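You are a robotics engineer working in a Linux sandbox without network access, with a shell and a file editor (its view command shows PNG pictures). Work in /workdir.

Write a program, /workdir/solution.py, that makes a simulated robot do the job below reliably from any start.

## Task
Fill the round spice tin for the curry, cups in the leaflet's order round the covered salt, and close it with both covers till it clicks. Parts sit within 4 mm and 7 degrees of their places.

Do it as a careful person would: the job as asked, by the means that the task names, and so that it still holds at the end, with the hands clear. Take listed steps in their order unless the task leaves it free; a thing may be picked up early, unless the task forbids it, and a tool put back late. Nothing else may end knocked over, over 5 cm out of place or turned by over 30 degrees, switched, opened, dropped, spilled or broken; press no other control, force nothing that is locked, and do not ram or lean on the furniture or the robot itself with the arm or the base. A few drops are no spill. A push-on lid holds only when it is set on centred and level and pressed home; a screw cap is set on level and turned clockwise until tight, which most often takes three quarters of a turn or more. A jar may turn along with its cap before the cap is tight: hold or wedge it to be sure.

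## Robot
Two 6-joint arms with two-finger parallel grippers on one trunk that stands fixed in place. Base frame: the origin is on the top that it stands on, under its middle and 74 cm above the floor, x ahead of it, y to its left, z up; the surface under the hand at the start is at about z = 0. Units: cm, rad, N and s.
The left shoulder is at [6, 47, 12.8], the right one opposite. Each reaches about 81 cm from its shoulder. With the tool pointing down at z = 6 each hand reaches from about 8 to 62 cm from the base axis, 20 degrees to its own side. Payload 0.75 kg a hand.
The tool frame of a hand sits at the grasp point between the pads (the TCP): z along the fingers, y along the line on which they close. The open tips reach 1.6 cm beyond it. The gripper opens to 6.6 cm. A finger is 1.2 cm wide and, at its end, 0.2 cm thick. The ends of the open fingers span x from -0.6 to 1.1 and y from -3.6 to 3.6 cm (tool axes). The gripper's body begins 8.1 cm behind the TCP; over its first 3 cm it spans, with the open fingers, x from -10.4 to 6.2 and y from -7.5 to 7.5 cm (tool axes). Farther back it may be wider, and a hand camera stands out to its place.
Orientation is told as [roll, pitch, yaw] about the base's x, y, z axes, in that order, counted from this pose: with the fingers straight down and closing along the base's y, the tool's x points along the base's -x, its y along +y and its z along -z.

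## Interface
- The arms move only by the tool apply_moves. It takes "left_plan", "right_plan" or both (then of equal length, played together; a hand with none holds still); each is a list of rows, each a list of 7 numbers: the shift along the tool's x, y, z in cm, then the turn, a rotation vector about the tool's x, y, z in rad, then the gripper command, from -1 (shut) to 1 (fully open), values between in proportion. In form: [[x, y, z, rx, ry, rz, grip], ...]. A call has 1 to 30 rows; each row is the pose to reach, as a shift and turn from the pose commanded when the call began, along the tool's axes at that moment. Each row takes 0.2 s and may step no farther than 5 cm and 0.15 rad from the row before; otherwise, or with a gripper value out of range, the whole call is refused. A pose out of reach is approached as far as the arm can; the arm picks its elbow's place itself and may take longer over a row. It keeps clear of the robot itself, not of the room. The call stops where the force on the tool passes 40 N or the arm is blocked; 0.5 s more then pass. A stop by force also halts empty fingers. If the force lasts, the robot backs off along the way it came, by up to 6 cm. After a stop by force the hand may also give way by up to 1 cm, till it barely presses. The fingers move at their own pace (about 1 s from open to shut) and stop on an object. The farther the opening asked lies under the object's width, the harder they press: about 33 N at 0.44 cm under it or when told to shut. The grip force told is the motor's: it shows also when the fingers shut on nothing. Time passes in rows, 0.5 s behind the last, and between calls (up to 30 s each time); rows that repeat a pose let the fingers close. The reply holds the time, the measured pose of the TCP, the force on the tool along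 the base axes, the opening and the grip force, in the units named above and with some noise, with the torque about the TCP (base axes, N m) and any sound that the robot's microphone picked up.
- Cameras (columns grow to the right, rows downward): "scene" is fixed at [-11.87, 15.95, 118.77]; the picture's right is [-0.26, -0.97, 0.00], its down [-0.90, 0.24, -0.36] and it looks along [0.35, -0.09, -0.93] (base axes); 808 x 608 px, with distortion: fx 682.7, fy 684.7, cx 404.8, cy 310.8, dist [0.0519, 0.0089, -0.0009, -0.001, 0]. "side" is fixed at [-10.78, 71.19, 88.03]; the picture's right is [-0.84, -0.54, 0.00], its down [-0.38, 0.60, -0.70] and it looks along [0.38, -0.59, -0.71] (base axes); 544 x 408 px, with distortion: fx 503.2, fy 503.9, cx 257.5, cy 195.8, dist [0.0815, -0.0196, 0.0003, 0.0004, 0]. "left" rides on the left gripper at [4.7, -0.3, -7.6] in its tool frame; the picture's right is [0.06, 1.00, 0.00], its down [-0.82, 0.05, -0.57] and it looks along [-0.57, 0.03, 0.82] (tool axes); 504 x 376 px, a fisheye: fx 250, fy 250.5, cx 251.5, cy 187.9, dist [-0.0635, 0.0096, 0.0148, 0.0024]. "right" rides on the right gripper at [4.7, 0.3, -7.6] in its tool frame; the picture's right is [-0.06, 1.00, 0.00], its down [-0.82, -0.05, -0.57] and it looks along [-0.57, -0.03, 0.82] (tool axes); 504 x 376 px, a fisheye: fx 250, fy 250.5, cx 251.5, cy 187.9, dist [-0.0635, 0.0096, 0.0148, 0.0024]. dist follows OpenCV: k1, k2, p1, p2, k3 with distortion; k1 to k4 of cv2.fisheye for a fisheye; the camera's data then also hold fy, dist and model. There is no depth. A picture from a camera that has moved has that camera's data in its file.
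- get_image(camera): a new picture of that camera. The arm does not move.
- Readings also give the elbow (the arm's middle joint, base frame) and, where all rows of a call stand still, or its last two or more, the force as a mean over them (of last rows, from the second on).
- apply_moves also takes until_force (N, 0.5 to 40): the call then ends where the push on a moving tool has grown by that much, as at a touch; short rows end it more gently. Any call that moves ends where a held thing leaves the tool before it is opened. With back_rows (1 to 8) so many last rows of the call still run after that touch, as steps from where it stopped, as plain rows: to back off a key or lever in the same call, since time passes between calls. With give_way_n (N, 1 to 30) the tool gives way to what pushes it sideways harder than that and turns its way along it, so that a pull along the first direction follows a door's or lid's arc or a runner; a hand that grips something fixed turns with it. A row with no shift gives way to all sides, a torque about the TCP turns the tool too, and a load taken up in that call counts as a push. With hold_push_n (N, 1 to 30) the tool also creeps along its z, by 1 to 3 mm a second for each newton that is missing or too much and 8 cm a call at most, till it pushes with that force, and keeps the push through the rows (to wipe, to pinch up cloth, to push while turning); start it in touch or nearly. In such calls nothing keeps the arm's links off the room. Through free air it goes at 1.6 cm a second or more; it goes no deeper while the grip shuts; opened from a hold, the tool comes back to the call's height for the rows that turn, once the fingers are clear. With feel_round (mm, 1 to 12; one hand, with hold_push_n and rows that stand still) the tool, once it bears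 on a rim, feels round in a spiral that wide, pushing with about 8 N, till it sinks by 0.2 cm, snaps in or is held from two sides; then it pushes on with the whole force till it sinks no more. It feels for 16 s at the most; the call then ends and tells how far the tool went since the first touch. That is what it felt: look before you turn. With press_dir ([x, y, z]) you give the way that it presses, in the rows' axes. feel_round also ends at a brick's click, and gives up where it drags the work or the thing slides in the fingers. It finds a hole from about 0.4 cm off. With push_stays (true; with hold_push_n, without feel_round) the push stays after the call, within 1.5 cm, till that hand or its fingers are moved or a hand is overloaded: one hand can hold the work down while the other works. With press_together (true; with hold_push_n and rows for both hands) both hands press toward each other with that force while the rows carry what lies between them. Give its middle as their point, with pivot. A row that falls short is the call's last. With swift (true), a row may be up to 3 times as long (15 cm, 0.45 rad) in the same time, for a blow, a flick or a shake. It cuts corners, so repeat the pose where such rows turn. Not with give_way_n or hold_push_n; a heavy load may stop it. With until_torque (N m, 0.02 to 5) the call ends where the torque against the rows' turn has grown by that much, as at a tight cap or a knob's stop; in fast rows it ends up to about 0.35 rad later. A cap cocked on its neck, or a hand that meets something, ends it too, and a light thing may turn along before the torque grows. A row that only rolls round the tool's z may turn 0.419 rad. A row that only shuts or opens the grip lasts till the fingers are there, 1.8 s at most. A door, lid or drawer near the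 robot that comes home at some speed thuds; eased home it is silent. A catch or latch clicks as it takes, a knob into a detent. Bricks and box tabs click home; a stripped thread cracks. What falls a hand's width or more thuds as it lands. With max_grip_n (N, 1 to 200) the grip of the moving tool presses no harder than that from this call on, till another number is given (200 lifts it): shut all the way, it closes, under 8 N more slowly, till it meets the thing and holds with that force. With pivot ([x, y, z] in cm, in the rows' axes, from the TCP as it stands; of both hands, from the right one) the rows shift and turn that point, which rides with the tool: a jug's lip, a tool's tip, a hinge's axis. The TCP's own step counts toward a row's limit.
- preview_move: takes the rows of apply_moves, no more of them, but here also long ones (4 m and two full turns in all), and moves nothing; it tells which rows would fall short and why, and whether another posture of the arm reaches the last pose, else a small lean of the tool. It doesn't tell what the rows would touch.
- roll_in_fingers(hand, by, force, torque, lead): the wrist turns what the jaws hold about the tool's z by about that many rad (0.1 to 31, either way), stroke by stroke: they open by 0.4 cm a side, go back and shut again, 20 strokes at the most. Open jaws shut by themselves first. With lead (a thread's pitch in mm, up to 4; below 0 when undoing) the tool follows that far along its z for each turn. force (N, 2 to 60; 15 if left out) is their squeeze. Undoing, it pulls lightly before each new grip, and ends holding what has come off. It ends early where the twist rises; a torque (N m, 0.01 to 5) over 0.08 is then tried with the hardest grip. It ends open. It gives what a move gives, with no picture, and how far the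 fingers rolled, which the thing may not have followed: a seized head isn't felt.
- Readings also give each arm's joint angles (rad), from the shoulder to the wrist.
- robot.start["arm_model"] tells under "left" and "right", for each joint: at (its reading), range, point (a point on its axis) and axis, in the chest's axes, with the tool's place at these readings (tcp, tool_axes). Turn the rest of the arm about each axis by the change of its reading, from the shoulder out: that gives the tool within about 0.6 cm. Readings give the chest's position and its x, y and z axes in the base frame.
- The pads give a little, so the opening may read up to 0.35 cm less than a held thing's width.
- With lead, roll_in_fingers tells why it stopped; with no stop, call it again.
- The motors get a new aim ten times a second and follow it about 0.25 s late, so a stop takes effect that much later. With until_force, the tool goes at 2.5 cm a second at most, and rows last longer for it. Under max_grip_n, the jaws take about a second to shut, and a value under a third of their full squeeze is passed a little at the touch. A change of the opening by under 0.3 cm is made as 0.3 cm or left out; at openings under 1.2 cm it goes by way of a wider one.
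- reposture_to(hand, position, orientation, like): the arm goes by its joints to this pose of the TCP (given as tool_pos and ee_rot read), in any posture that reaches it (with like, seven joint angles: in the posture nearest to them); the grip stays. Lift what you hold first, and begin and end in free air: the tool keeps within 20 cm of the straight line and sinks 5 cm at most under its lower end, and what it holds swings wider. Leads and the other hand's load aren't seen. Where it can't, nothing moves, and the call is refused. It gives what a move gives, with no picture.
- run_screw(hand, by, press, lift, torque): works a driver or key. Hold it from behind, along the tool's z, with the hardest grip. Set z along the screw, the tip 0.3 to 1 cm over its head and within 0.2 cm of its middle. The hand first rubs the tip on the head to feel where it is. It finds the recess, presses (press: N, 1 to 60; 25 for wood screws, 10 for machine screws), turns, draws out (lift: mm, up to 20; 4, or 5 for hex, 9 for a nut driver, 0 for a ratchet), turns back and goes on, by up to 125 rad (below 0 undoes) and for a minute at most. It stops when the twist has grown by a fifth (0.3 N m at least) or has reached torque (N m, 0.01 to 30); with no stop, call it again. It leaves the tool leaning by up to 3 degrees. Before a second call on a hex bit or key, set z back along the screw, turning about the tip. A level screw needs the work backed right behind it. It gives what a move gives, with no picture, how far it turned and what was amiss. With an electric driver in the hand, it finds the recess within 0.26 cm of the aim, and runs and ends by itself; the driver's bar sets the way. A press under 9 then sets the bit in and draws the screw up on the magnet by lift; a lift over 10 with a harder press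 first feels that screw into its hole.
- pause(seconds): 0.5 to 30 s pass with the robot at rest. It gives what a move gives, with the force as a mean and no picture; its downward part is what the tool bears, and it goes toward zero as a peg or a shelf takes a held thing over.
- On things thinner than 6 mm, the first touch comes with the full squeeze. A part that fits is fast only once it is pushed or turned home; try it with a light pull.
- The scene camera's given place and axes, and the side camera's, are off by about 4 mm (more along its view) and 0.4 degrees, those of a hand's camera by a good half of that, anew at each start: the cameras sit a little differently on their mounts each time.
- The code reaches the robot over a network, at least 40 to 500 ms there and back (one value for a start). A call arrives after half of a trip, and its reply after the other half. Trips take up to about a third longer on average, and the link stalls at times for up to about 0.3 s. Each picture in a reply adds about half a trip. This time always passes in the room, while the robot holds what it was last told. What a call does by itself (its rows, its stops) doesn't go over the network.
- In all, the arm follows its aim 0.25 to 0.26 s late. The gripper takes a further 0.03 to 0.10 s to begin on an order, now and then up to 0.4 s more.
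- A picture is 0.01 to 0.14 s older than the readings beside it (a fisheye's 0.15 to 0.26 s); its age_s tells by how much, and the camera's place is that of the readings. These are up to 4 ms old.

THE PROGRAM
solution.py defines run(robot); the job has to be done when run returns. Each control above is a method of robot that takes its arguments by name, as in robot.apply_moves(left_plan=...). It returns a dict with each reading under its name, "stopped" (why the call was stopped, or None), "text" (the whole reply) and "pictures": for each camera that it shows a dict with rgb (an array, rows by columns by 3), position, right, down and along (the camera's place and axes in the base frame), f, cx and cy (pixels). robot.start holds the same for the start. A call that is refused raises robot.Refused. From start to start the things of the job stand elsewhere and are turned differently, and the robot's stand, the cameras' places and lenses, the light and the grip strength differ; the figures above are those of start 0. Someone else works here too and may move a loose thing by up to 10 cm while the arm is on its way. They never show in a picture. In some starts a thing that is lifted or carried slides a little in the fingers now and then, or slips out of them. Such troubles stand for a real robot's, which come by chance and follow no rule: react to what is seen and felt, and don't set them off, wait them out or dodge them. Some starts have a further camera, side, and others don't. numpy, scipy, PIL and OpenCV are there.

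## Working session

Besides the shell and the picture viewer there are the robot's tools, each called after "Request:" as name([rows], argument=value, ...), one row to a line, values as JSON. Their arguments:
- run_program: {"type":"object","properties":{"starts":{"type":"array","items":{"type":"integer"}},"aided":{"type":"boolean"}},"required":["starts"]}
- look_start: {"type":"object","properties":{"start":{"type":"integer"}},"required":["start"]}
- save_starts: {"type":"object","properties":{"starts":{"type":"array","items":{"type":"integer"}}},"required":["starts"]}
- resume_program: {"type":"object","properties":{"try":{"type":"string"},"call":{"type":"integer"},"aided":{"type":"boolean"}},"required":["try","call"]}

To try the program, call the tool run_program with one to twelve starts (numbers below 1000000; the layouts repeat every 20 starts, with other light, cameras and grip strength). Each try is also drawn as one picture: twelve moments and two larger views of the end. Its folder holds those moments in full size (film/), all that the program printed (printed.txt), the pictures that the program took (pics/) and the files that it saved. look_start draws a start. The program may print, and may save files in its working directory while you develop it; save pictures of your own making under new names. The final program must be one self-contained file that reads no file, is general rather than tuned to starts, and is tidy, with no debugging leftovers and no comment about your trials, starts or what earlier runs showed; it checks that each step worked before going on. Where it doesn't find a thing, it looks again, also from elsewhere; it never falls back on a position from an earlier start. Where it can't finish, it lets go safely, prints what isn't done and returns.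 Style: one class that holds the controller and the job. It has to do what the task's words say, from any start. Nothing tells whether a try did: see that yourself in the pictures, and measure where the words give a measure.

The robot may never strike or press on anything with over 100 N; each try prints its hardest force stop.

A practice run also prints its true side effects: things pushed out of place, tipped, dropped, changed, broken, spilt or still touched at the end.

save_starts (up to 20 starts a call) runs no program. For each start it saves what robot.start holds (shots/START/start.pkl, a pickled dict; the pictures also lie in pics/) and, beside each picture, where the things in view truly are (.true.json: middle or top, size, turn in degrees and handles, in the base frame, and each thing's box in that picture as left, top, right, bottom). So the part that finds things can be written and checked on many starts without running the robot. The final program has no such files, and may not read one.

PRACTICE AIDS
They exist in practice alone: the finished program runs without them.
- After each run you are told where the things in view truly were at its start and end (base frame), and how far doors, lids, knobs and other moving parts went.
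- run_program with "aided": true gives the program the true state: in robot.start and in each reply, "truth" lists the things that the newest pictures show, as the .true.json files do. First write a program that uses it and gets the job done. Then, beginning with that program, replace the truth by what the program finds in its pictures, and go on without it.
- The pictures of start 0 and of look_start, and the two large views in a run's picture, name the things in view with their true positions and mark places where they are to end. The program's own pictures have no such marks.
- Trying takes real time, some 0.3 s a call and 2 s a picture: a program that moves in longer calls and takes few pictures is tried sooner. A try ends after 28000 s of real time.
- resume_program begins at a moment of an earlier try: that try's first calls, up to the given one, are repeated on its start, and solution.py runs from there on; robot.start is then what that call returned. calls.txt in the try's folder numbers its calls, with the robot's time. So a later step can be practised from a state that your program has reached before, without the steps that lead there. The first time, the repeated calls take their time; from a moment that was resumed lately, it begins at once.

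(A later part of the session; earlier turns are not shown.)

```bash
cd /workdir && ls && wc -l src/*.py && cat dev/build.sh && cat src/1_head.py
```

```text
dev
old
pics
runs
shots
solution.py
src
start0
tmp
  333 src/1_head.py
  564 src/2_model.py
  209 src/3_motion.py
  551 src/4_job.py
 1657 total
#!/bin/bash
# build.sh [extra files...]
cd /workdir; cat src/1_head.py > tmp/sol.py; echo >> tmp/sol.py; cat src/2_model.py src/3_motion.py src/4_job.py "$@" >> tmp/sol.py; python -c "import ast;ast.parse(open('tmp/sol.py').read())" && cp tmp/sol.py solution.py
"""Fill the spice tin as its leaflet shows and close it with its covers.

Every part is round, so all measuring is done by fitting known circles to edges in the pictures.
One Kalman filter holds the places of the parts and the errors of the arms and cameras.
Lengths are in cm, angles in rad, and poses are true poses in the base frame unless named "read".
"""
from collections import Counter
from functools import partial
from itertools import product
from types import SimpleNamespace as Record

import cv2
import numpy as np
from scipy.ndimage import gaussian_filter1d
from scipy.optimize import least_squares, linear_sum_assignment
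from scipy.spatial.transform import Rotation

HANDS = ("left", "right")
UP = np.array([0.0, 0.0, 1.0])
POINTING_DOWN = np.diag([-1.0, 1.0, -1.0])

# The parts. "ring" is the radius and height of the circle that shows best in pictures.
TIN, SALT, SALT_COVER, FLAT_COVER, DOME = "tin", "salt", "salt cover", "flat cover", "domed cover"
CUPS = (SALT, "curry leaf", "chilli powder", "mustard seed", "turmeric", "cumin", "split gram")
CUP = Record(radius=2.8, body=3.4, height=3.4, ring=(2.745, 3.37), edge="rim", width=5.55, grasp=2.2)
SHAPES = {name: CUP for name in CUPS}
SHAPES[TIN] = Record(radius=10.2, body=6.6, height=6.6, ring=(10.1, 6.53), edge="ridge")
SHAPES[SALT_COVER] = Record(radius=2.8, body=0.6, height=1.9, ring=(2.82, 0.55), edge="outline", width=1.3, grasp=0.95)
SHAPES[FLAT_COVER] = Record(radius=9.8, body=0.4, height=1.7, ring=(9.78, 0.35), edge="outline", width=1.75, grasp=0.8)
SHAPES[DOME] = Record(radius=10.6, body=2.3, height=4.3, ring=(10.45, 1.1), edge="outline", width=2.9, grasp=2.9)
CLICKING = (SALT_COVER, DOME)
TOLERANCE = 0.4
SEAT_PITCH, SEAT_RADIUS, SEAT_HEIGHT, TIN_FLOOR = 6.3, 3.07, 1.2, 0.4
TIN_BORE, LEDGE_RADIUS, LEDGE_TOP = 10.05, 9.55, 5.4
RESTING_HEIGHT = {**dict.fromkeys(CUPS, TIN_FLOOR), SALT_COVER: 3.3, FLAT_COVER: 5.4, DOME: 5.6}
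ENTRY_HEIGHT = {**dict.fromkeys(CUPS, 1.3), SALT_COVER: 3.8, FLAT_COVER: 6.6, DOME: 6.6}
SET_ON_BELOW = {**dict.fromkeys(CUPS, 0.85), SALT_COVER: 3.6, FLAT_COVER: 5.9, DOME: 6.3}

# The leaflet: a leaning card with a ring of coloured discs, placed by the middle of its lower edge.
LEAFLET = Record(lean=0.548, half_width=21.0, height=26.5, depth=19.5, centre=(7.35, 14.3), pitch=8.18, disc=3.85)

# Colours as log(red, green, blue) relative to the table top.
CUP_COLOURS = {
    SALT: (0.8, 0.53, 0.31), "curry leaf": (-0.55, -0.54, -1.2), "chilli powder": (0.57, -0.82, -1.23),
    "mustard seed": (-0.75, -1.13, -1.36), "turmeric": (0.86, 0.26, -1.52), "cumin": (-0.02, -0.53, -1.07),
    "split gram": (0.66, 0.33, -0.12)}
DISC_COLOURS = {
    SALT: (1.05, 0.78, 0.57), "curry leaf": (-0.04, 0.03, -0.72), "chilli powder": (0.82, -0.54, -0.94),
    "mustard seed": (-0.33, -0.72, -0.92), "turmeric": (1.0, 0.5, -1.15), "cumin": (0.54, 0.0, -0.63),
    "split gram": (0.99, 0.67, 0.31)}
STEEL, BRASS, BLACK = np.array([0.55, 0.28, 0.0]), (0.45, -0.03, -1.07), (-0.6, -0.85, -1.08)

# How a part looks from any side: circular edges as (radius, height, 1 on top or -1 underneath),
# and circles of even colour on its top as (radius, height, colour).
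EDGES = {
    **dict.fromkeys(CUPS, ((2.635, 3.4, 1), (2.775, 3.37, 1), (2.67, 0.03, -1))),
    SALT_COVER: ((2.8, 0.55, 1), (0.64, 1.8, 1)),
    FLAT_COVER: ((9.75, 0.35, 1), (9.55, 0.45, 1), (0.66, 1.72, 1)),
    DOME: ((10.45, 1.1, 1), (1.47, 4.12, 1))}
PATCHES = {
    **{name: ((0.9, 3.3, colour), (1.8, 3.3, np.subtract(colour, 0.2))) for name, colour in CUP_COLOURS.items()},
    SALT_COVER: ((1.9, 0.6, STEEL), (0.3, 1.85, BLACK)),
    FLAT_COVER: ((6.5, 0.3, STEEL), (0.3, 1.65, BRASS)),
    DOME: ((6.5, 1.8, STEEL), (0.7, 4.2, BLACK))}

# The hand, in the tool frame.
TIP = np.array([0.33, -0.07, 1.6])
FULLY_OPEN = 6.6
JOINTS = [0, 1, 3, 4, 5, 6]
WRIST, REACH = 20.0, 59.8
CARRY_HEIGHT = 8.4
GRIP_FORCE = 20
LEANS = np.radians([0, 5, -5, 10, -10, 15, -15, 20, -20, 25, -25, 30, 35, 40])
LEAN_LIMITS = np.radians([-35, 50])
SHIFTS = (0, 0.25, -0.2, 0.5)
RELAY_COST = 1.2
FRICTION_LAG = np.array([0.0015, 0.007, 0.005, 0.001, 0.002, 0.002])
LAG_BY_REACH = np.array([0, 0.0002, 0, 0, 0, 0])
COMPLIANCE = np.array([6, 3.3, 3, 12, 12, 20]) * 1e-5


class Trouble(Exception):
    """A step did not work."""


def wrap(angle):
    return (angle + np.pi) % (2 * np.pi) - np.pi


def turn(vector):
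    """Rotation matrix of a rotation vector."""
    return cv2.Rodrigues(np.array(vector, float))[0]


def turn_vector(matrix):
    return Rotation.from_matrix(matrix).as_rotvec()


def level(angle):
    """Level unit vector with this bearing."""
    return np.array([np.cos(angle), np.sin(angle), 0.0])


def bearing(vector):
    return np.arctan2(vector[1], vector[0])


def tool_axes(heading, lean):
    """Tool axes whose camera faces `heading`, with the fingers leaning that way by `lean`."""
    return turn(heading * UP) @ turn([0, -lean, 0]) @ POINTING_DOWN


def heading_of(axes):
    return bearing(np.cross(axes[:, 1], UP))


def slant_of(up):
    """How far the fingers lean against a part's axis, which is given in the tool frame."""
    return np.arctan2(-up[0], -up[2])


def blend(start, goal, share):
    """The pose that lies this share of the way between two poses."""
    return start[0] + share * (goal[0] - start[0]), turn(share * turn_vector(goal[1] @ start[1].T)) @ start[1]


def distance(start, goal):
    """Length of the way between two poses; a radian counts as 25 cm."""
    return max(np.linalg.norm(goal[0] - start[0]), 25 * np.linalg.norm(turn_vector(goal[1] @ start[1].T)))


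def eased(length, pace):
    """Shares of a way, one for each row, that start and end gently."""
    count = int(np.ceil(length / pace)) + 2
    speeds = np.minimum(1, np.minimum(np.arange(1, count + 1), np.arange(count, 0, -1)) / 3)
    return np.cumsum(speeds) / speeds.sum()


def moved(pose, shift):
    return pose[0] + shift, pose[1]


def unit(vectors):
    return vectors / np.linalg.norm(vectors, axis=-1, keepdims=True)


def corner_gap(first, second):
    """Signed distance from a corner, given the signed distances from its two faces."""
    return np.hypot(np.maximum(first, 0), np.maximum(second, 0)) + np.minimum(np.maximum(first, second), 0)


def circle(radius, height, count):
    angles = np.linspace(0, 2 * np.pi, count, endpoint=False)
    return np.c_[radius * np.cos(angles), radius * np.sin(angles), np.full(count, height)]


def box(xs, ys, zs):
    return np.stack(np.meshgrid(xs, ys, zs, indexing="ij"), -1).reshape(-1, 3).astype(float)


def finger_points(opening, side):
    """Points on the outer face of one finger, which is a wedge."""
    rows = []
    for back in (0, 0.4, 0.8, 1.2, 1.6, 2, 2.5, 3, 3.5, 4, 4.5, 5, 5.5, 6.2, 7, 9):
        half, thick = min(0.5 + 0.3 * back, 2.8), min(0.2 + 0.43 * back, 2.7)
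        rows.append(TIP + box(np.linspace(-half, half, 5), [side * (opening / 2 + thick)], [-back]))
    return np.vstack(rows)


def hand_points(opening):
    """Points on the fingers, the gripper's body, its two camera housings and the wrist."""
    return np.vstack([
        finger_points(opening, -1), finger_points(opening, 1),
        box([-3.4, 0, 3.4], np.linspace(-7.7, 7.7, 9), [-7.7, -13]),
        box([4.3, 6.3], [-1.2, 0, 1.2], [-6.6, -9]),
        box([-6, -7.7, -9.4], [-2.4, 0, 2.4], [-8.1]), box([-11], [-2.4, 0, 2.4], [-10.5, -13]),
        box([-4, 4], [-4, 4], [-20])])


def to_pixels(view, local):
    """Pixels of points that are given in the camera's own axes."""
    k = view.dist
    if view.fisheye:
        off = np.hypot(local[..., 0], local[..., 1]) + 1e-9
        angle = np.arctan2(off, local[..., 2])
        a2 = np.minimum(angle, 1.3) ** 2
        flat = local[..., :2] * (angle * (1 + a2 * (k[0] + a2 * (k[1] + a2 * (k[2] + a2 * k[3])))) / off)[..., None]
    else:
        flat = local[..., :2] / np.maximum(local[..., 2:], 1.0)
        x, y = flat[..., 0], flat[..., 1]
        r2 = x * x + y * y
        gain = 1 + r2 * (k[0] + r2 * (k[1] + r2 * k[4]))
        flat = np.stack([x * gain + 2 * k[2] * x * y + k[3] * (r2 + 2 * x * x),
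                         y * gain + k[2] * (r2 + 2 * y * y) + 2 * k[3] * x * y], -1)
    return np.clip(flat * view.focal + view.centre, -4000, 4000)


def project(view, points):
    return to_pixels(view, (points - view.place) @ view.axes)


def sample(image, pixels, smooth=cv2.INTER_LINEAR):
    """Values of an image at an array of pixels; zero outside it."""
    grid = pixels.reshape(-1, pixels.shape[-2], 2).astype(np.float32)
    return cv2.remap(image, grid, None, smooth).reshape(pixels.shape[:-1] + image.shape[2:])


def edge_field(view, blur):
    """Directions of the edges as doubled angles, so that all clear edges count alike, and where they show."""
    down, across = np.gradient(cv2.GaussianBlur(view.colour, (0, 0), blur), axis=(0, 1))
    doubled = ((across + 1j * down) ** 2).sum(2) / ((across ** 2 + down ** 2).sum(2) + 0.0016 / blur)
    return np.float32(np.dstack([doubled.real, doubled.imag, np.ones(doubled.shape)]) * view.clear[..., None])


def part_frames(view, places, ups):
    """Axes for many poses of a round part, with x towards the camera, and the camera's x and z in them."""
    eye = view.place - places
    above = (eye * ups).sum(1, keepdims=True)
    away = np.linalg.norm(eye - above * ups, axis=1, keepdims=True) + 1e-6
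    front = (eye - above * ups) / away
    return np.stack([front, np.cross(ups, front), ups], 1), away, above


def edge_support(view, field, name, places, ups, count, hidden=None):
    """For many poses of a part: how much of its edges a picture bears out, and how much of them it could.

    Given a test for hidden points, the stripes that light leaves up a cup's wall count as edges too.
    """
    frames, away, above = part_frames(view, places, ups)
    lines, total = [], 0
    for radius, height, face in EDGES[name]:
        ring = circle(radius, height, count)
        lines.append((ring, ((face * (above - height) > 0) | (ring[:, 0] * away > radius ** 2)) * min(1, radius / 2)))
    if hidden and name in CUPS:
        angles = np.arccos(np.minimum(CUP.radius / away, 1)) * np.linspace(-1, 1, count // 4).repeat(4)
        heights, weights = np.tile([[0, 0.9, 2.5, 3.4], [0, 2, 2, 0]], count // 4)
        stripes = np.dstack([CUP.radius * np.cos(angles), CUP.radius * np.sin(angles), heights + 0 * angles])
        lines.append((stripes, weights * away ** 2 / (away ** 2 + (above - CUP.body / 2) ** 2)))
    for line, weights in lines:
        points = places[:, None] + line @ frames
        pixels = project(view, points)
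        along = (np.roll(pixels, 1, 1) - np.roll(pixels, -1, 1)) @ [1, 1j]
        along = along ** 2 / (np.abs(along) ** 2 + 1e-9)
        edges = sample(field, pixels) * (weights * ~hidden(points) if hidden else weights)[..., None] / count
        total += np.array([-(edges[..., 0] * along.real + edges[..., 1] * along.imag).sum(1), edges[..., 2].sum(1)])
    return total


def colour_support(view, name, places, ups, hidden):
    """The same for the colours of its top. The mouth of a cup on its side is dim, but never blue like its base."""
    frames, away, above = part_frames(view, places, ups)
    total = 0
    for radius, height, colour in PATCHES[name]:
        facing = np.clip(2.5 * (above - height) / np.hypot(away, above - height), 0, 1)[:, 0]
        points = places[:, None] + circle(radius, height, 6) @ frames
        pixels = project(view, points)
        shown = sample(view.clear, pixels, cv2.INTER_NEAREST) * ~hidden(points)
        alike = 2 * np.exp(-(colour_distance(sample(view.colour, pixels), colour) / 0.28) ** 2) - 1
        alike = np.where(sample(view.blue, pixels) > 0.3, -1, np.maximum(alike, 0.3 - 1.3 * np.abs(ups[:, 2:])))
        total += np.array([(alike * shown).mean(1), shown.mean(1)]) * facing
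    return total


def climb(score, starts, spreads, rounds):
    """Improve the best of these guesses by ever smaller random steps. Returns those that remain, the best first."""
    random, scores = np.random.default_rng(0), score(starts)
    for step in range(rounds):
        parents = starts[np.argsort(-scores)[:max(256 >> step, 8)]]
        steps = random.normal(size=(len(parents), 2048 // len(parents), len(spreads))) * spreads * 0.65 ** step
        steps[:, 0] = 0
        trials = parents[:, None] + steps
        scores = score(trials.reshape(-1, len(spreads))).reshape(len(parents), -1)
        starts, scores = trials[np.arange(len(parents)), scores.argmax(1)], scores.max(1)
    return starts[np.argsort(-scores)]


def outward_normals(pixels, inside, closed=True):
    along = np.roll(pixels, -1, 0) - np.roll(pixels, 1, 0) if closed else np.gradient(pixels, axis=0)
    normals = np.c_[along[:, 1], -along[:, 0]]
    normals /= np.linalg.norm(normals, axis=1, keepdims=True) + 1e-9
    return normals if np.sum((pixels - inside) * normals) > 0 else -normals


def find_edges(view, pixels, normals, reach, kind, on_table=False):
    """Search along the normals for an edge. Returns the edge pixels and which of them are real.

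    A "ridge" is a thin bright line, an "outline" is brighter inside, a "finger" is dark inside,
    and a "rim" is a ridge or else any change of colour.
    Where on_table holds, the table has to show outside the edge and not inside it.
    """
    step = 0.25 if reach < 6 else 0.5
    margin = int(5 / step)
    offsets = np.arange(-int(reach / step) - margin, int(reach / step) + margin + 1) * step
    lines = pixels[:, None] + normals[:, None] * offsets[:, None]
    sideways = np.c_[-normals[:, 1], normals[:, 0]][:, None]

    def profile(image):
        return sum(sample(image, lines + sideways * k, cv2.INTER_CUBIC) for k in (-1, 0, 1)) / 3

    def shifted(values, by):
        return np.roll(values, -int(by / step), 1)

    values = profile({"outline": view.red, "finger": view.bright}.get(kind, view.white))
    if kind in ("ridge", "rim"):
        strength = -gaussian_filter1d(values, 1 / step, order=2, truncate=5) / step ** 2 / 0.02
    else:
        strength = gaussian_filter1d(values, 0.7 / step, order=1) / step / (0.06 if kind == "finger" else -0.025)
    strength /= gaussian_filter1d(values, 1.5 / step) + 20
    if kind == "rim":
        change = np.linalg.norm(gaussian_filter1d(profile(view.colour), 0.6 / step, axis=1, order=1), axis=2) / step
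        strength = np.maximum(strength, 1.6 * change / (change + 0.04))
    peaks = (strength >= np.roll(strength, 1, 1)) & (strength > np.roll(strength, -1, 1))
    if kind == "finger":
        peaks &= shifted(values, -3) < 0.62 * view.table.max()
    else:
        peaks &= sample(view.clear, lines, cv2.INTER_NEAREST) > 0
    if np.any(on_table):
        blue = profile(view.blue)
        peaks &= (shifted(blue, 3) > 0.4) & (shifted(blue, -2) < 0.4) | ~on_table[:, None]
    score = np.where(peaks, np.minimum(strength, 4) * (1 - 0.3 * (offsets / reach) ** 2), 0)[:, margin:-margin]
    best, rows = score.argmax(1) + margin, np.arange(len(pixels))
    before, peak, after = (strength[rows, best + k] for k in (-1, 0, 1))
    fine = np.clip(0.5 * (before - after) / (before - 2 * peak + after - 1e-9), -1, 1)
    return pixels + normals * (offsets[best] + step * fine)[:, None], score.max(1) > 0.8


def colour_distance(colours, reference):
    """Distance between log colours in which the hue counts for more than the brightness."""
    difference = colours - np.asarray(reference, np.float32)
    mean = difference.mean(-1, keepdims=True)
    return np.sqrt(((difference - mean) ** 2).sum(-1) + 0.12 * mean[..., 0] ** 2)
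```

```bash
cd /workdir && cat src/4_job.py | head -420
```

```text
    # ---- Finding things

    def look(self, camera):
        """Take a picture and bring the map, and the pose of a held part, up to date with it."""
        view = self.take(camera)
        for arm in self.arms.values():
            if arm.held:
                if arm is view.arm:
                    self.measure_held(view)
                place, axes = self.tool_pose(arm)
                self.mask(view, project(view, place + self.held_points(arm) @ axes.T))
        return self.digest(view)

    def digest(self, view):
        tin_was = self.place_of(self.tin)
        view.seen, view.missed = self.measure(view)
        view.seen |= self.discover(view, [name for name, thing in self.things.items() if thing.where is None
                                          or thing.where == "table" and name in view.missed])
        view.missed -= view.seen
        if np.linalg.norm(self.place_of(self.tin) - tin_was) > 1.5:
            self.seat_votes, self.seats_read = 0, False
        if TIN in view.seen and view.arm and not self.seats_read:
            self.seat_votes = self.seat_votes + self.seat_pattern(view)
        if not self.leaflet and not view.arm:
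            self.read_leaflet(view)
        return view

    def look_about(self):
        """Yield pictures of the table: first with the arms out of the way, then from many places."""
        self.make_room()
        yield [self.look(camera) for camera in self.fixed_cameras]
        for radius, swing in ((24, 0.8), (24, 1.6), (40, 0.9), (40, 0.2), (24, -0.6), (22, 2.1)):
            for arm in self.arms.values():
                azimuth = -swing * np.sign(arm.shoulder[1])
                self.make_room(arm)
                arm.grip = 1.0
                self.travel(arm, (arm.shoulder * [1, 1, 0] + radius * level(azimuth) + 24 * UP, tool_axes(azimuth, 0)))
                yield [self.look(camera) for camera in [arm.hand] + self.fixed_cameras]

    def look_round(self, spot, arm=None, nearest=9):
        """Pictures of a spot from close by and from three sides, as far as a hand gets there."""
        arm = arm or min(self.arms.values(), key=lambda arm: np.linalg.norm(spot - arm.shoulder))
        points, poses = hand_points(FULLY_OPEN), []
        for swing in sorted(np.arange(-8, 9) * 0.3, key=abs):
            heading = bearing(spot - arm.shoulder) + swing
            for back in range(nearest, 22, 4):
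                pose = spot * [1, 1, 0] - back * level(heading) + 16 * UP, tool_axes(heading, 0.1)
                if self.clearance((pose[0] + points @ pose[1].T)[None]) > 2 and self.posture(arm, pose) is not None:
                    poses.append((swing, pose))
                    break
        if not poses:
            return []
        poses, views = sorted(poses[:7], key=lambda pose: pose[0]), []
        self.make_room(arm)
        arm.grip = 1.0
        for index in (0, len(poses) // 2, -1):
            self.travel(arm, poses[index][1])
            views.append(self.look(arm.hand))
        return views

    def check_round(self, spot, arm=None):
        """Look round a spot and check that the parts there are where they should be."""
        views = self.look_round(spot, arm)
        for thing in self.standing():
            unseen = all(thing.name not in view.seen for view in views)
            missed = unseen and any(thing.name in view.missed for view in views)
            off_seat = thing.where == "tin" and np.linalg.norm(self.state[thing.slot]) > TOLERANCE
            if (missed or off_seat) and np.linalg.norm((self.place_of(thing) - spot)[:2]) < 12:
                self.lose(thing)
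                raise Trouble(f"the {thing.name} is not where it should be")

    def survey(self):
        """Find the parts and read the leaflet."""
        for views in self.look_about():
            if not self.leaflet:
                self.read_leaflet(views[0])
            if self.leaflet and len(self.standing()) == len(self.things):
                break
        if not self.leaflet:
            raise Trouble("the leaflet can't be read")
        self.surveyed = True

    def read_seats(self):
        """See how the tin is turned: by the cups that are in it, or else by the rims of its seats."""
        turned = self.state[self.turn_slot]
        self.reset(self.turn_slot, turned, 0.1)
        self.check_round(self.place_of(self.tin))
        if all(self.things[name].where != "tin" for name in CUPS[1:]):
            if not np.any(self.seat_votes):
                raise Trouble("the tin's seats can't be seen")
            self.reset(self.turn_slot, turned + wrap(6 * (np.radians(self.seat_votes.argmax() / 2) - turned)) / 6, 0.015)
        self.seats_read = True

    def odd_spots(self, view, thing):
        """Places where a picture shows something of a cup's size that is not on the map."""
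        view = Record(**{**vars(view), "clear": view.clear.copy()})
        for other in self.standing():
            rims = np.vstack([circle(other.shape.radius, height, 24) for height in (0, other.shape.body)])
            self.mask(view, project(view, self.place_of(other) + rims))
        return [spot for spot in self.find_discs(view, CUP.radius, 2.0, 3.4)
                if spot[0] > 0 and self.room_at(thing, spot[None]) > 1.5 - thing.shape.radius
                and self.against_table(view, spot[None] + CUP.radius * UP)]

    def locate(self, thing):
        """Find a part that has been lost, wherever and however it lies."""
        def nearest_first(spots):
            return sorted(spots, key=lambda spot: np.linalg.norm((spot - thing.lost_at)[:2]))

        tried = []
        for views in self.look_about():
            odd = nearest_first(spot for view in views for spot in self.odd_spots(view, thing))[:3]
            wide = [self.place_of(other) for other in self.standing() if other.shape.radius > 5]
            while True:
                spots = [self.place_of(thing)] * (thing.where == "table") + nearest_first(odd + wide) + [thing.lost_at]
                spots = [spot for spot in spots if all(np.linalg.norm((spot - old)[:2]) > 3 for old in tried)]
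                if not spots:
                    break
                tried.append(spots[0])
                if self.examine(thing, spots[0], views):
                    thing.lost = False
                    return
        raise Trouble(f"the {thing.name} is nowhere to be found")

    def examine(self, thing, spot, overview):
        """Look closely for a lost part, and take it up if it lies askew. Returns whether it was there."""
        views = self.look_round(spot)
        if sum((thing.name in view.seen) - (thing.name in view.missed) for view in views) > 1:
            return True
        if not views or thing is self.tin:
            return False
        thing.where, views = None, views + overview
        score, middle, up = self.find_pose(thing, spot, views)
        if score > 0.3:
            views += self.look_round(middle, nearest=5)
            thing.where = None
            score, middle, up = self.find_pose(thing, middle, views)
        if score < 0.38:
            return False
        place, upright = middle - up * thing.shape.body / 2, up[2] > np.cos(0.08)
        on_table = middle[2] < self.sag(thing.shape, up) + 0.3 and self.room_at(thing, middle[None] * [1, 1, 0]) > -2
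        if upright and np.linalg.norm(place - self.target(thing)) < TOLERANCE and (
                thing.clicked or thing.name not in CLICKING):
            self.put_in_tin(thing)
        elif upright and on_table:
            self.put_on_table(thing, place, 0.2)
        else:
            self.rescue(thing, middle, up, on_table)
        return True

    def make_room(self, arm=None):
        for other in self.arms.values():
            if other is not arm:
                self.park(other)

    def target(self, thing):
        """Where a part belongs."""
        on_salt = thing.name == SALT_COVER and self.things[SALT].where == "tin"
        base = self.place_of(self.things[SALT] if on_salt else self.tin)
        return base * [1, 1, 0] + self.seat_of(thing, self.state) + RESTING_HEIGHT[thing.name] * UP

    # ---- Planning

    @staticmethod
    def grasp_pose(shape, place, heading, lean, shift):
        """The tool's pose when it holds a part that stands at this place."""
        axes = tool_axes(heading, lean)
        return place + (shape.grasp + 0.4 * abs(np.sin(lean))) * UP + shift * level(heading) - axes @ TIP, axes

    @staticmethod
    def hover_height(thing, place):
        """The height from which a part is let down on this place."""
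        return max(CARRY_HEIGHT, ENTRY_HEIGHT[thing.name] + 3.5) if place[2] > 0 else CARRY_HEIGHT

    @staticmethod
    def gap_for(thing, place):
        """How wide the fingers open round a part at this place: between the cups there is little room."""
        return min(thing.shape.width + (0.55 if thing.shape is CUP and place[2] > 0 else 1.6), FULLY_OPEN)

    def best_pose(self, arm, thing, poses, costs, opening, lift):
        """The cost and the index of the best of these grasps; the arm has to reach `lift` above it too."""
        places, axes = np.array([pose[0] for pose in poses]), np.array([pose[1] for pose in poses])
        spare = REACH - np.linalg.norm(places - WRIST * axes[..., 2] + lift * UP - arm.shoulder, axis=1)
        usable = np.flatnonzero(spare > 0)
        if not len(usable):
            return np.inf, 0
        points = hand_points(opening)
        fingers, body = points[:, 2] > -6, points[:, 2] < -6
        body[0] = True
        points = places[usable, None] + points @ axes[usable].transpose(0, 2, 1)
        near, far = self.clearance(points[:, fingers], thing), self.clearance(points[:, body], thing)
        costs = (costs[usable] + 0.15 * np.maximum(0, 3 - spare[usable]) + 0.3 * np.maximum(0, 1 - near)
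                 + 6 * np.maximum(0, 0.3 - near) + np.maximum(0, 1 - far))
        for index in np.argsort(costs):
            ends = (moved(poses[usable[index]], above * UP) for above in (0, lift))
            if min(near[index], far[index]) > -0.1 and all(self.posture(arm, end) is not None for end in ends):
                return costs[index], usable[index]
        return np.inf, 0

    def best_heading(self, arm, thing, place, lean, shift):
        """The cost and the heading of the best way to hold an upright part at this place."""
        rolls = np.radians(np.arange(-155, 156, 5))
        headings = bearing(place - arm.shoulder) + rolls
        poses = [self.grasp_pose(thing.shape, place, heading, lean, shift) for heading in headings]
        cost, index = self.best_pose(arm, thing, poses, 0.15 * np.abs(rolls), self.gap_for(thing, place),
                                     self.hover_height(thing, place) - place[2])
        return cost, headings[index]

    def room_at(self, thing, spots):
        return self.clearance(spots[:, None] + UP, thing, walk_in=False) - thing.shape.radius

    def free_spots(self, thing, arms):
        """Places on the table with room for a part, those nearest to the arms first."""
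        spots = box(np.arange(14, 56, 2.5), np.arange(-50, 51, 2.5), [0])
        room = self.room_at(thing, spots)
        reaches = np.array([np.linalg.norm((spots - arm.shoulder)[:, :2], axis=1) for arm in arms])
        costs = 0.1 * np.abs(reaches - 42).max(0) + np.maximum(0, 5 - room)
        return spots[[index for index in np.argsort(costs) if room[index] > 2]]

    def plan(self, thing):
        """The next carry for a part: to its place, or to a spot on the table from where that is easier."""
        known = {}

        def hold(arm, place, lean, shift):
            key = (arm.hand, *place, lean, shift)
            if key not in known:
                known[key] = self.best_heading(arm, thing, place, lean, shift)
            return known[key]

        def best_way(start, goal):
            best, tight = Record(cost=np.inf), thing.name in CUPS[1:] and goal[2] > 0
            for lean, shift, arm in product(LEANS, SHIFTS if tight else [0], self.arms.values()):
                doubt = sum(way.arm is arm and abs(way.lean - lean) < 0.1 for way in thing.failed)
                cost, headings = 1.5 * abs(lean) + 0.5 * abs(shift) + 0.3 * doubt ** 2, []
                for place in (goal, start):
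                    if cost < best.cost:
                        more, heading = hold(arm, place, lean, shift)
                        cost, headings = cost + more, headings + [heading]
                if cost < best.cost:
                    best = Record(cost=cost, arm=arm, lean=lean, shift=shift, first=headings[1], last=headings[0],
                                  spot=None)
            return best

        start, goal = self.place_of(thing), self.target(thing)
        way = best_way(start, goal)
        if way.cost > RELAY_COST + 0.5:
            for spot in self.free_spots(thing, self.arms.values())[:4]:
                there = best_way(start, spot)
                there.cost, there.spot = there.cost + best_way(spot, goal).cost + RELAY_COST, spot
                way = min(way, there, key=lambda way: way.cost)
        if way.cost == np.inf:
            raise Trouble(f"neither hand can bring the {thing.name} to its place")
        return way

    def odd_grasps(self, shape, middle, up, by_ends, as_it_lies):
        """Yield the poses, leans and costs of the grasps on a part that lies askew."""
        for heading, lean in product(np.radians(range(0, 360, 10)), np.radians(range(-45, 56, 5))):
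            axes = tool_axes(heading, lean)
            skew = axes[:, 1] @ up
            closing = np.sign(skew) * up if by_ends else unit(axes[:, 1] - skew * up)
            twist = np.cross(axes[:, 1], closing)
            axes = turn(twist) @ axes
            slant = slant_of(up @ axes)
            if axes[:, 1] @ closing < 0.999 or np.linalg.norm(twist) > 0.45 or shape is not CUP and abs(slant) > 0.6:
                continue
            along = shape.grasp - 0.5 + 1.1 * np.cos(slant) - shape.body / 2
            tip = middle + (-0.8 * axes[:, 2] if by_ends else along * up + 0.6 * axes[:, 2])
            cost = 6 + abs(lean) if as_it_lies else 0.5 * abs(slant) + 2 * abs(slant - np.clip(slant, *LEAN_LIMITS))
            yield (tip - axes @ TIP, axes), lean, cost + np.linalg.norm(twist)

    def plan_rescue(self, thing, middle, up, on_table):
        """The best grasp on a part that lies askew.

        Which end of a lying cup is its mouth shows surely only on the table, so it is first laid there as it lies.
        """
        shape, lying, ways = thing.shape, thing.shape is CUP and up[2] < 0.6, []
        lift = max(CARRY_HEIGHT - middle[2] + self.sag(shape, up), 6)
        for by_ends in (False, True) if lying else (False,):
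            as_it_lies, width = lying and (by_ends or not on_table), shape.body if by_ends else shape.width
            grasps = list(self.odd_grasps(shape, middle, up, by_ends, as_it_lies))
            for arm, spare in product(self.arms.values() if grasps else (), (1.0, 0.55)):
                poses, leans, costs = zip(*grasps)
                rolls = wrap(np.array([heading_of(axes) for _, axes in poses]) - bearing(middle - arm.shoulder))
                cost, index = self.best_pose(arm, thing, poses, costs + 0.15 * np.abs(rolls), width + spare, lift)
                ways.append(Record(cost=cost - spare, arm=arm, pose=poses[index], width=width, opening=width + spare,
                                   lift=lift, lean=leans[index] if as_it_lies else None))
        ways = [way for way in ways if way.cost < np.inf]
        if not ways:
            raise Trouble(f"the {thing.name} can't be gripped as it lies")
        return min(ways, key=lambda way: way.cost)

    # ---- Handling

    def pick(self, thing, way):
        """Take a part up, looking at it again and again on the way down."""
        arm, shape, planned = way.arm, thing.shape, self.place_of(thing)
        opening = self.gap_for(thing, planned)

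        def pose(above):
            return moved(self.grasp_pose(shape, self.place_of(thing), way.first, way.lean, way.shift), above * UP)

        def check():
            if thing.name not in self.look(arm.hand).seen:
                self.lose(thing)
            if thing.where is None or np.linalg.norm(self.place_of(thing) - planned) > 1.5:
                raise Trouble(f"the {thing.name} is not where it was")
            place, axes = pose(0)
            if self.clearance((place + hand_points(opening) @ axes.T)[None], thing) < -0.4:
                raise Trouble(f"something is in the way at the {thing.name}")

        self.make_room(arm)
        arm.grip = self.grip_for(opening)
        self.travel(arm, pose(CARRY_HEIGHT))
        check()
        above = shape.height - shape.grasp + 0.9
        self.glide(arm, pose(above))
        check()
        self.centre(arm, pose(above), 0.17)
        self.glide(arm, pose(0), pace=1)
        self.centre(arm, pose(0), 0.17)
        check()
        self.lift(arm, thing, self.place_of(thing) + shape.body / 2 * UP, UP, shape.width)

    def rescue(self, thing, middle, up, on_table):
        """Take up a part that lies askew or on top of something, and bring it to the table."""
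        way = self.plan_rescue(thing, middle, up, on_table)
        arm, pose = way.arm, way.pose
        self.make_room(arm)
        arm.grip = self.grip_for(way.opening)
        self.travel(arm, moved(pose, way.lift * UP))
        self.glide(arm, moved(pose, 4 * UP))
        if self.pose_scorer(thing, middle, [self.look(arm.hand)], 0.2, 32)(np.r_[middle, up][None]) < 0.1:
            raise Trouble(f"the {thing.name} is not where it was")
        self.centre(arm, moved(pose, 4 * UP), 0.17)
        self.glide(arm, pose, pace=0.8)
        self.centre(arm, pose, 0.17)
        self.lift(arm, thing, middle, up, way.width, way.lean)
        self.set_aside(arm)

    def holds(self, arm):
        return abs(self.opening(arm) - arm.held.width) < 0.5

    def lift(self, arm, thing, middle, up, width, lean=None):
        """Shut the fingers on a part that has this middle and axis, and raise it. With a lean it is kept as it lies."""
        self.set_fingers(arm, 0, max_grip_n=GRIP_FORCE)
        if abs(self.opening(arm) - width) > 0.5:
            self.lose(thing, middle)
            raise Trouble(f"the {thing.name} is not between the fingers")
        tool, axes = self.tool_pose(arm)
        up = unit(up @ axes * ([0, 1, 0] if abs(up @ axes[:, 1]) > 0.7 else [1, 0, 1]))
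        offset = (middle - tool) @ axes * [1, 0, 1] + TIP * [0, 1, 0] - up * thing.shape.body / 2
        arm.held = Record(thing=thing, width=width, lean=lean, gripped=(offset, up), offset=offset, up=up,
                          clicks=self.clicks)
        thing.where, thing.clicked = "hand", False
        self.rise(arm)
        self.check_hold(arm)

    def check_hold(self, arm):
        if not self.holds(arm):
            raise Trouble(f"the {arm.held.thing.name} has slipped")
        return self.look(arm.hand)

    @staticmethod
    def carrying_lean(arm):
        """The lean that sets the held part down as it should, or as near to that as the hand can get at the table."""
        return np.clip(slant_of(arm.held.up) if arm.held.lean is None else arm.held.lean, *LEAN_LIMITS)

    def holding_pose(self, arm, place, heading):
        """The tool's pose that has the held part standing at this place."""
        axes = tool_axes(heading, self.carrying_lean(arm))
        lowest = ((self.held_points(arm) - arm.held.offset) @ axes[2]).min()
        return place - axes @ arm.held.offset - lowest * UP, axes

    def held_place(self, arm):
        place, axes = self.tool_pose(arm)
        return place + axes @ arm.held.offset

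    def let_go(self, arm):
        """Release the held part at its place on the map, and check that it stays there."""
        thing, arm.held = arm.held.thing, None
        self.set_fingers(arm, self.gap_for(thing, self.place_of(thing)))
        self.rise(arm)
        if thing.where and thing.name not in self.look(arm.hand).seen:
            self.check_round(self.place_of(thing), arm)

    def set_down(self, arm, spot, heading):
        """Stand the held part on the table."""
        thing = arm.held.thing
        self.travel(arm, self.holding_pose(arm, spot + CARRY_HEIGHT * UP, heading))
        self.check_hold(arm)
        if self.room_at(thing, spot[None]) < 1:
            raise Trouble(f"there is no room for the {thing.name}")
        self.glide(arm, self.holding_pose(arm, spot + 1.2 * UP, heading))
        self.glide(arm, self.holding_pose(arm, spot - 0.1 * UP, heading), pace=0.5, free=False)
        self.put_on_table(thing, self.held_place(arm), 0.3)
        if arm.held.lean is not None:
            self.lose(thing)
        self.let_go(arm)

    def set_aside(self, arm):
        """Stand the held part wherever there is room."""
        thing = arm.held.thing
        for spot in self.free_spots(thing, [arm]):
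            cost, heading = self.best_heading(arm, thing, spot, self.carrying_lean(arm), 0)
            if cost < 1.5 and self.route(arm, self.holding_pose(arm, spot + CARRY_HEIGHT * UP, heading)):
                self.set_down(arm, spot, heading)
                return
        raise Trouble(f"there is no room for the {thing.name}")

    def put(self, thing, way):
        """Bring the held part into its place. The arm is most exact in long, straight steps downward."""
        arm, entry, rest = way.arm, ENTRY_HEIGHT[thing.name], RESTING_HEIGHT[thing.name]
        aside = np.zeros(3)

        def pose(height):
            inward = -0.05 * self.seat_of(thing, self.state) * (height > 4)
            return self.holding_pose(arm, self.target(thing) * [1, 1, 0] + height * UP + inward + aside, way.last)

        def miss():
            return np.hypot(*(self.tool_pose(arm)[0] - pose(self.held_place(arm)[2])[0])[:2])
```

```bash
cd /workdir && sed -n 420,560p src/4_job.py
```

```text
            return np.hypot(*(self.tool_pose(arm)[0] - pose(self.held_place(arm)[2])[0])[:2])

        def shows_tin(view):
            return any(name == TIN or self.things[name].where == "tin" for name in view.seen)

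        self.travel(arm, pose(self.hover_height(thing, self.target(thing))))
        hidden = thing.shape.radius > 5
        found = shows_tin(self.check_hold(arm)) or hidden or any(map(shows_tin, map(self.look, self.fixed_cameras)))
        if not found or not self.seats_read:
            raise Trouble("the tin is not where it was")
        if thing.shape is CUP:
            self.glide(arm, pose(6.7))
            self.centre(arm, pose(6.7), 0.3)
        for attempt in range(7):
            for above in (3.5, 2.1, 0.7):
                if distance(self.tool_pose(arm), pose(entry + above)) > 0.8:
                    self.glide(arm, pose(entry + above))
                    self.check_hold(arm)
            if miss() > (0.14 if thing.name == SALT_COVER else 0.2) + 0.02 * attempt:
                continue
            self.glide(arm, pose(rest + 0.05), pace=0.5, free=False)
            self.bear_down(arm, pose(min(self.held_place(arm)[2], rest + 0.3) - 0.15), 2)
            self.check_hold(arm)
            if self.held_place(arm)[2] < SET_ON_BELOW[thing.name]:
                break
            aside = 0.06 * min(attempt, 4) * level(2.4 * attempt)
        else:
            raise Trouble(f"the {thing.name} does not go in")
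        if thing.name in CLICKING:
            self.press(arm)
        self.put_in_tin(thing)
        self.let_go(arm)

    def press(self, arm):
        """Press the held cover straight down, ever harder, till it clicks."""
        (place, axes), force = self.tool_pose(arm), 3
        while self.clicks == arm.held.clicks and force < 42 and self.reading[arm.hand + "_mean force"][2] < 33:
            force += 4
            place[2] = self.tool_pose(arm)[0][2]
            self.bear_down(arm, (place, axes), force)
        self.bear_down(arm, self.tool_pose(arm), 0)
        if self.clicks == arm.held.clicks:
            raise Trouble(f"the {arm.held.thing.name} does not click")
        arm.held.thing.clicked = True

    # ---- The job

    def install(self, thing):
        """Carry a part to its place, or a step nearer to it."""
        self.look("scene")
        way = self.plan(thing)
        if thing.name in (FLAT_COVER, DOME) and way.spot is None:
            self.check_round(self.place_of(self.tin), way.arm)
        thing.failed.append(way)
        self.pick(thing, way)
        if way.spot is None:
            self.put(thing, way)
        else:
            self.set_down(way.arm, way.spot, way.last)
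        thing.failed.pop()

    def recover(self):
        """After a step has failed: get both hands out of the way, see where everything is and let go."""
        for arm in self.arms.values():
            if arm.held and not self.holds(arm):
                self.lose(arm.held.thing, self.held_place(arm))
                arm.held = None
            if not arm.held and arm.grip < -0.99:
                self.set_fingers(arm, self.opening(arm) + 0.6)
            self.rise(arm, 2)
        self.make_room()
        for name in self.look("scene").missed:
            if self.things[name].where == "table":
                self.lose(self.things[name])
        for arm in self.arms.values():
            if arm.held:
                self.set_aside(arm)

    def left_to_do(self):
        order = (SALT, *(self.leaflet.order if self.leaflet else CUPS[1:]), SALT_COVER, FLAT_COVER, DOME)
        return [name for name in order if self.things[name].where != "tin"]

    def step(self):
        """Do the next thing that is needed."""
        lost = [thing for thing in self.things.values() if thing.where is None or thing.lost]
        if self.upset:
            self.recover()
            self.upset = False
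        elif not self.surveyed:
            self.survey()
        elif lost:
            self.locate(max(lost, key=lambda thing: thing is self.tin))
        elif not self.seats_read:
            self.read_seats()
        else:
            self.install(self.things[self.left_to_do()[0]])

    def note(self, trouble):
        print(trouble)

    def work(self):
        for camera in self.fixed_cameras + list(HANDS):
            self.digest(self.make_view(camera, self.robot.start["pictures"][camera]))
        troubles = Counter()
        for _ in range(80):
            if not self.left_to_do() or max(troubles.values(), default=0) > 3:
                break
            try:
                self.step()
            except Trouble as trouble:
                self.note(trouble)
                troubles[str(trouble)] += 1
                self.upset = True
        self.finish()

    def finish(self):
        """Leave the hands empty and clear of the tin, and tell how things stand."""
        for _ in range(3):
            try:
                if self.upset:
                    self.recover()
                self.make_room()
                break
            except Trouble as trouble:
                self.note(trouble)
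                self.upset = True
        left = self.left_to_do()
        print(f"Not done. Not in place: {', '.join(left)}." if left else "The tin is filled and has clicked shut.")


def run(robot):
    SpiceTinJob(robot).work()
```

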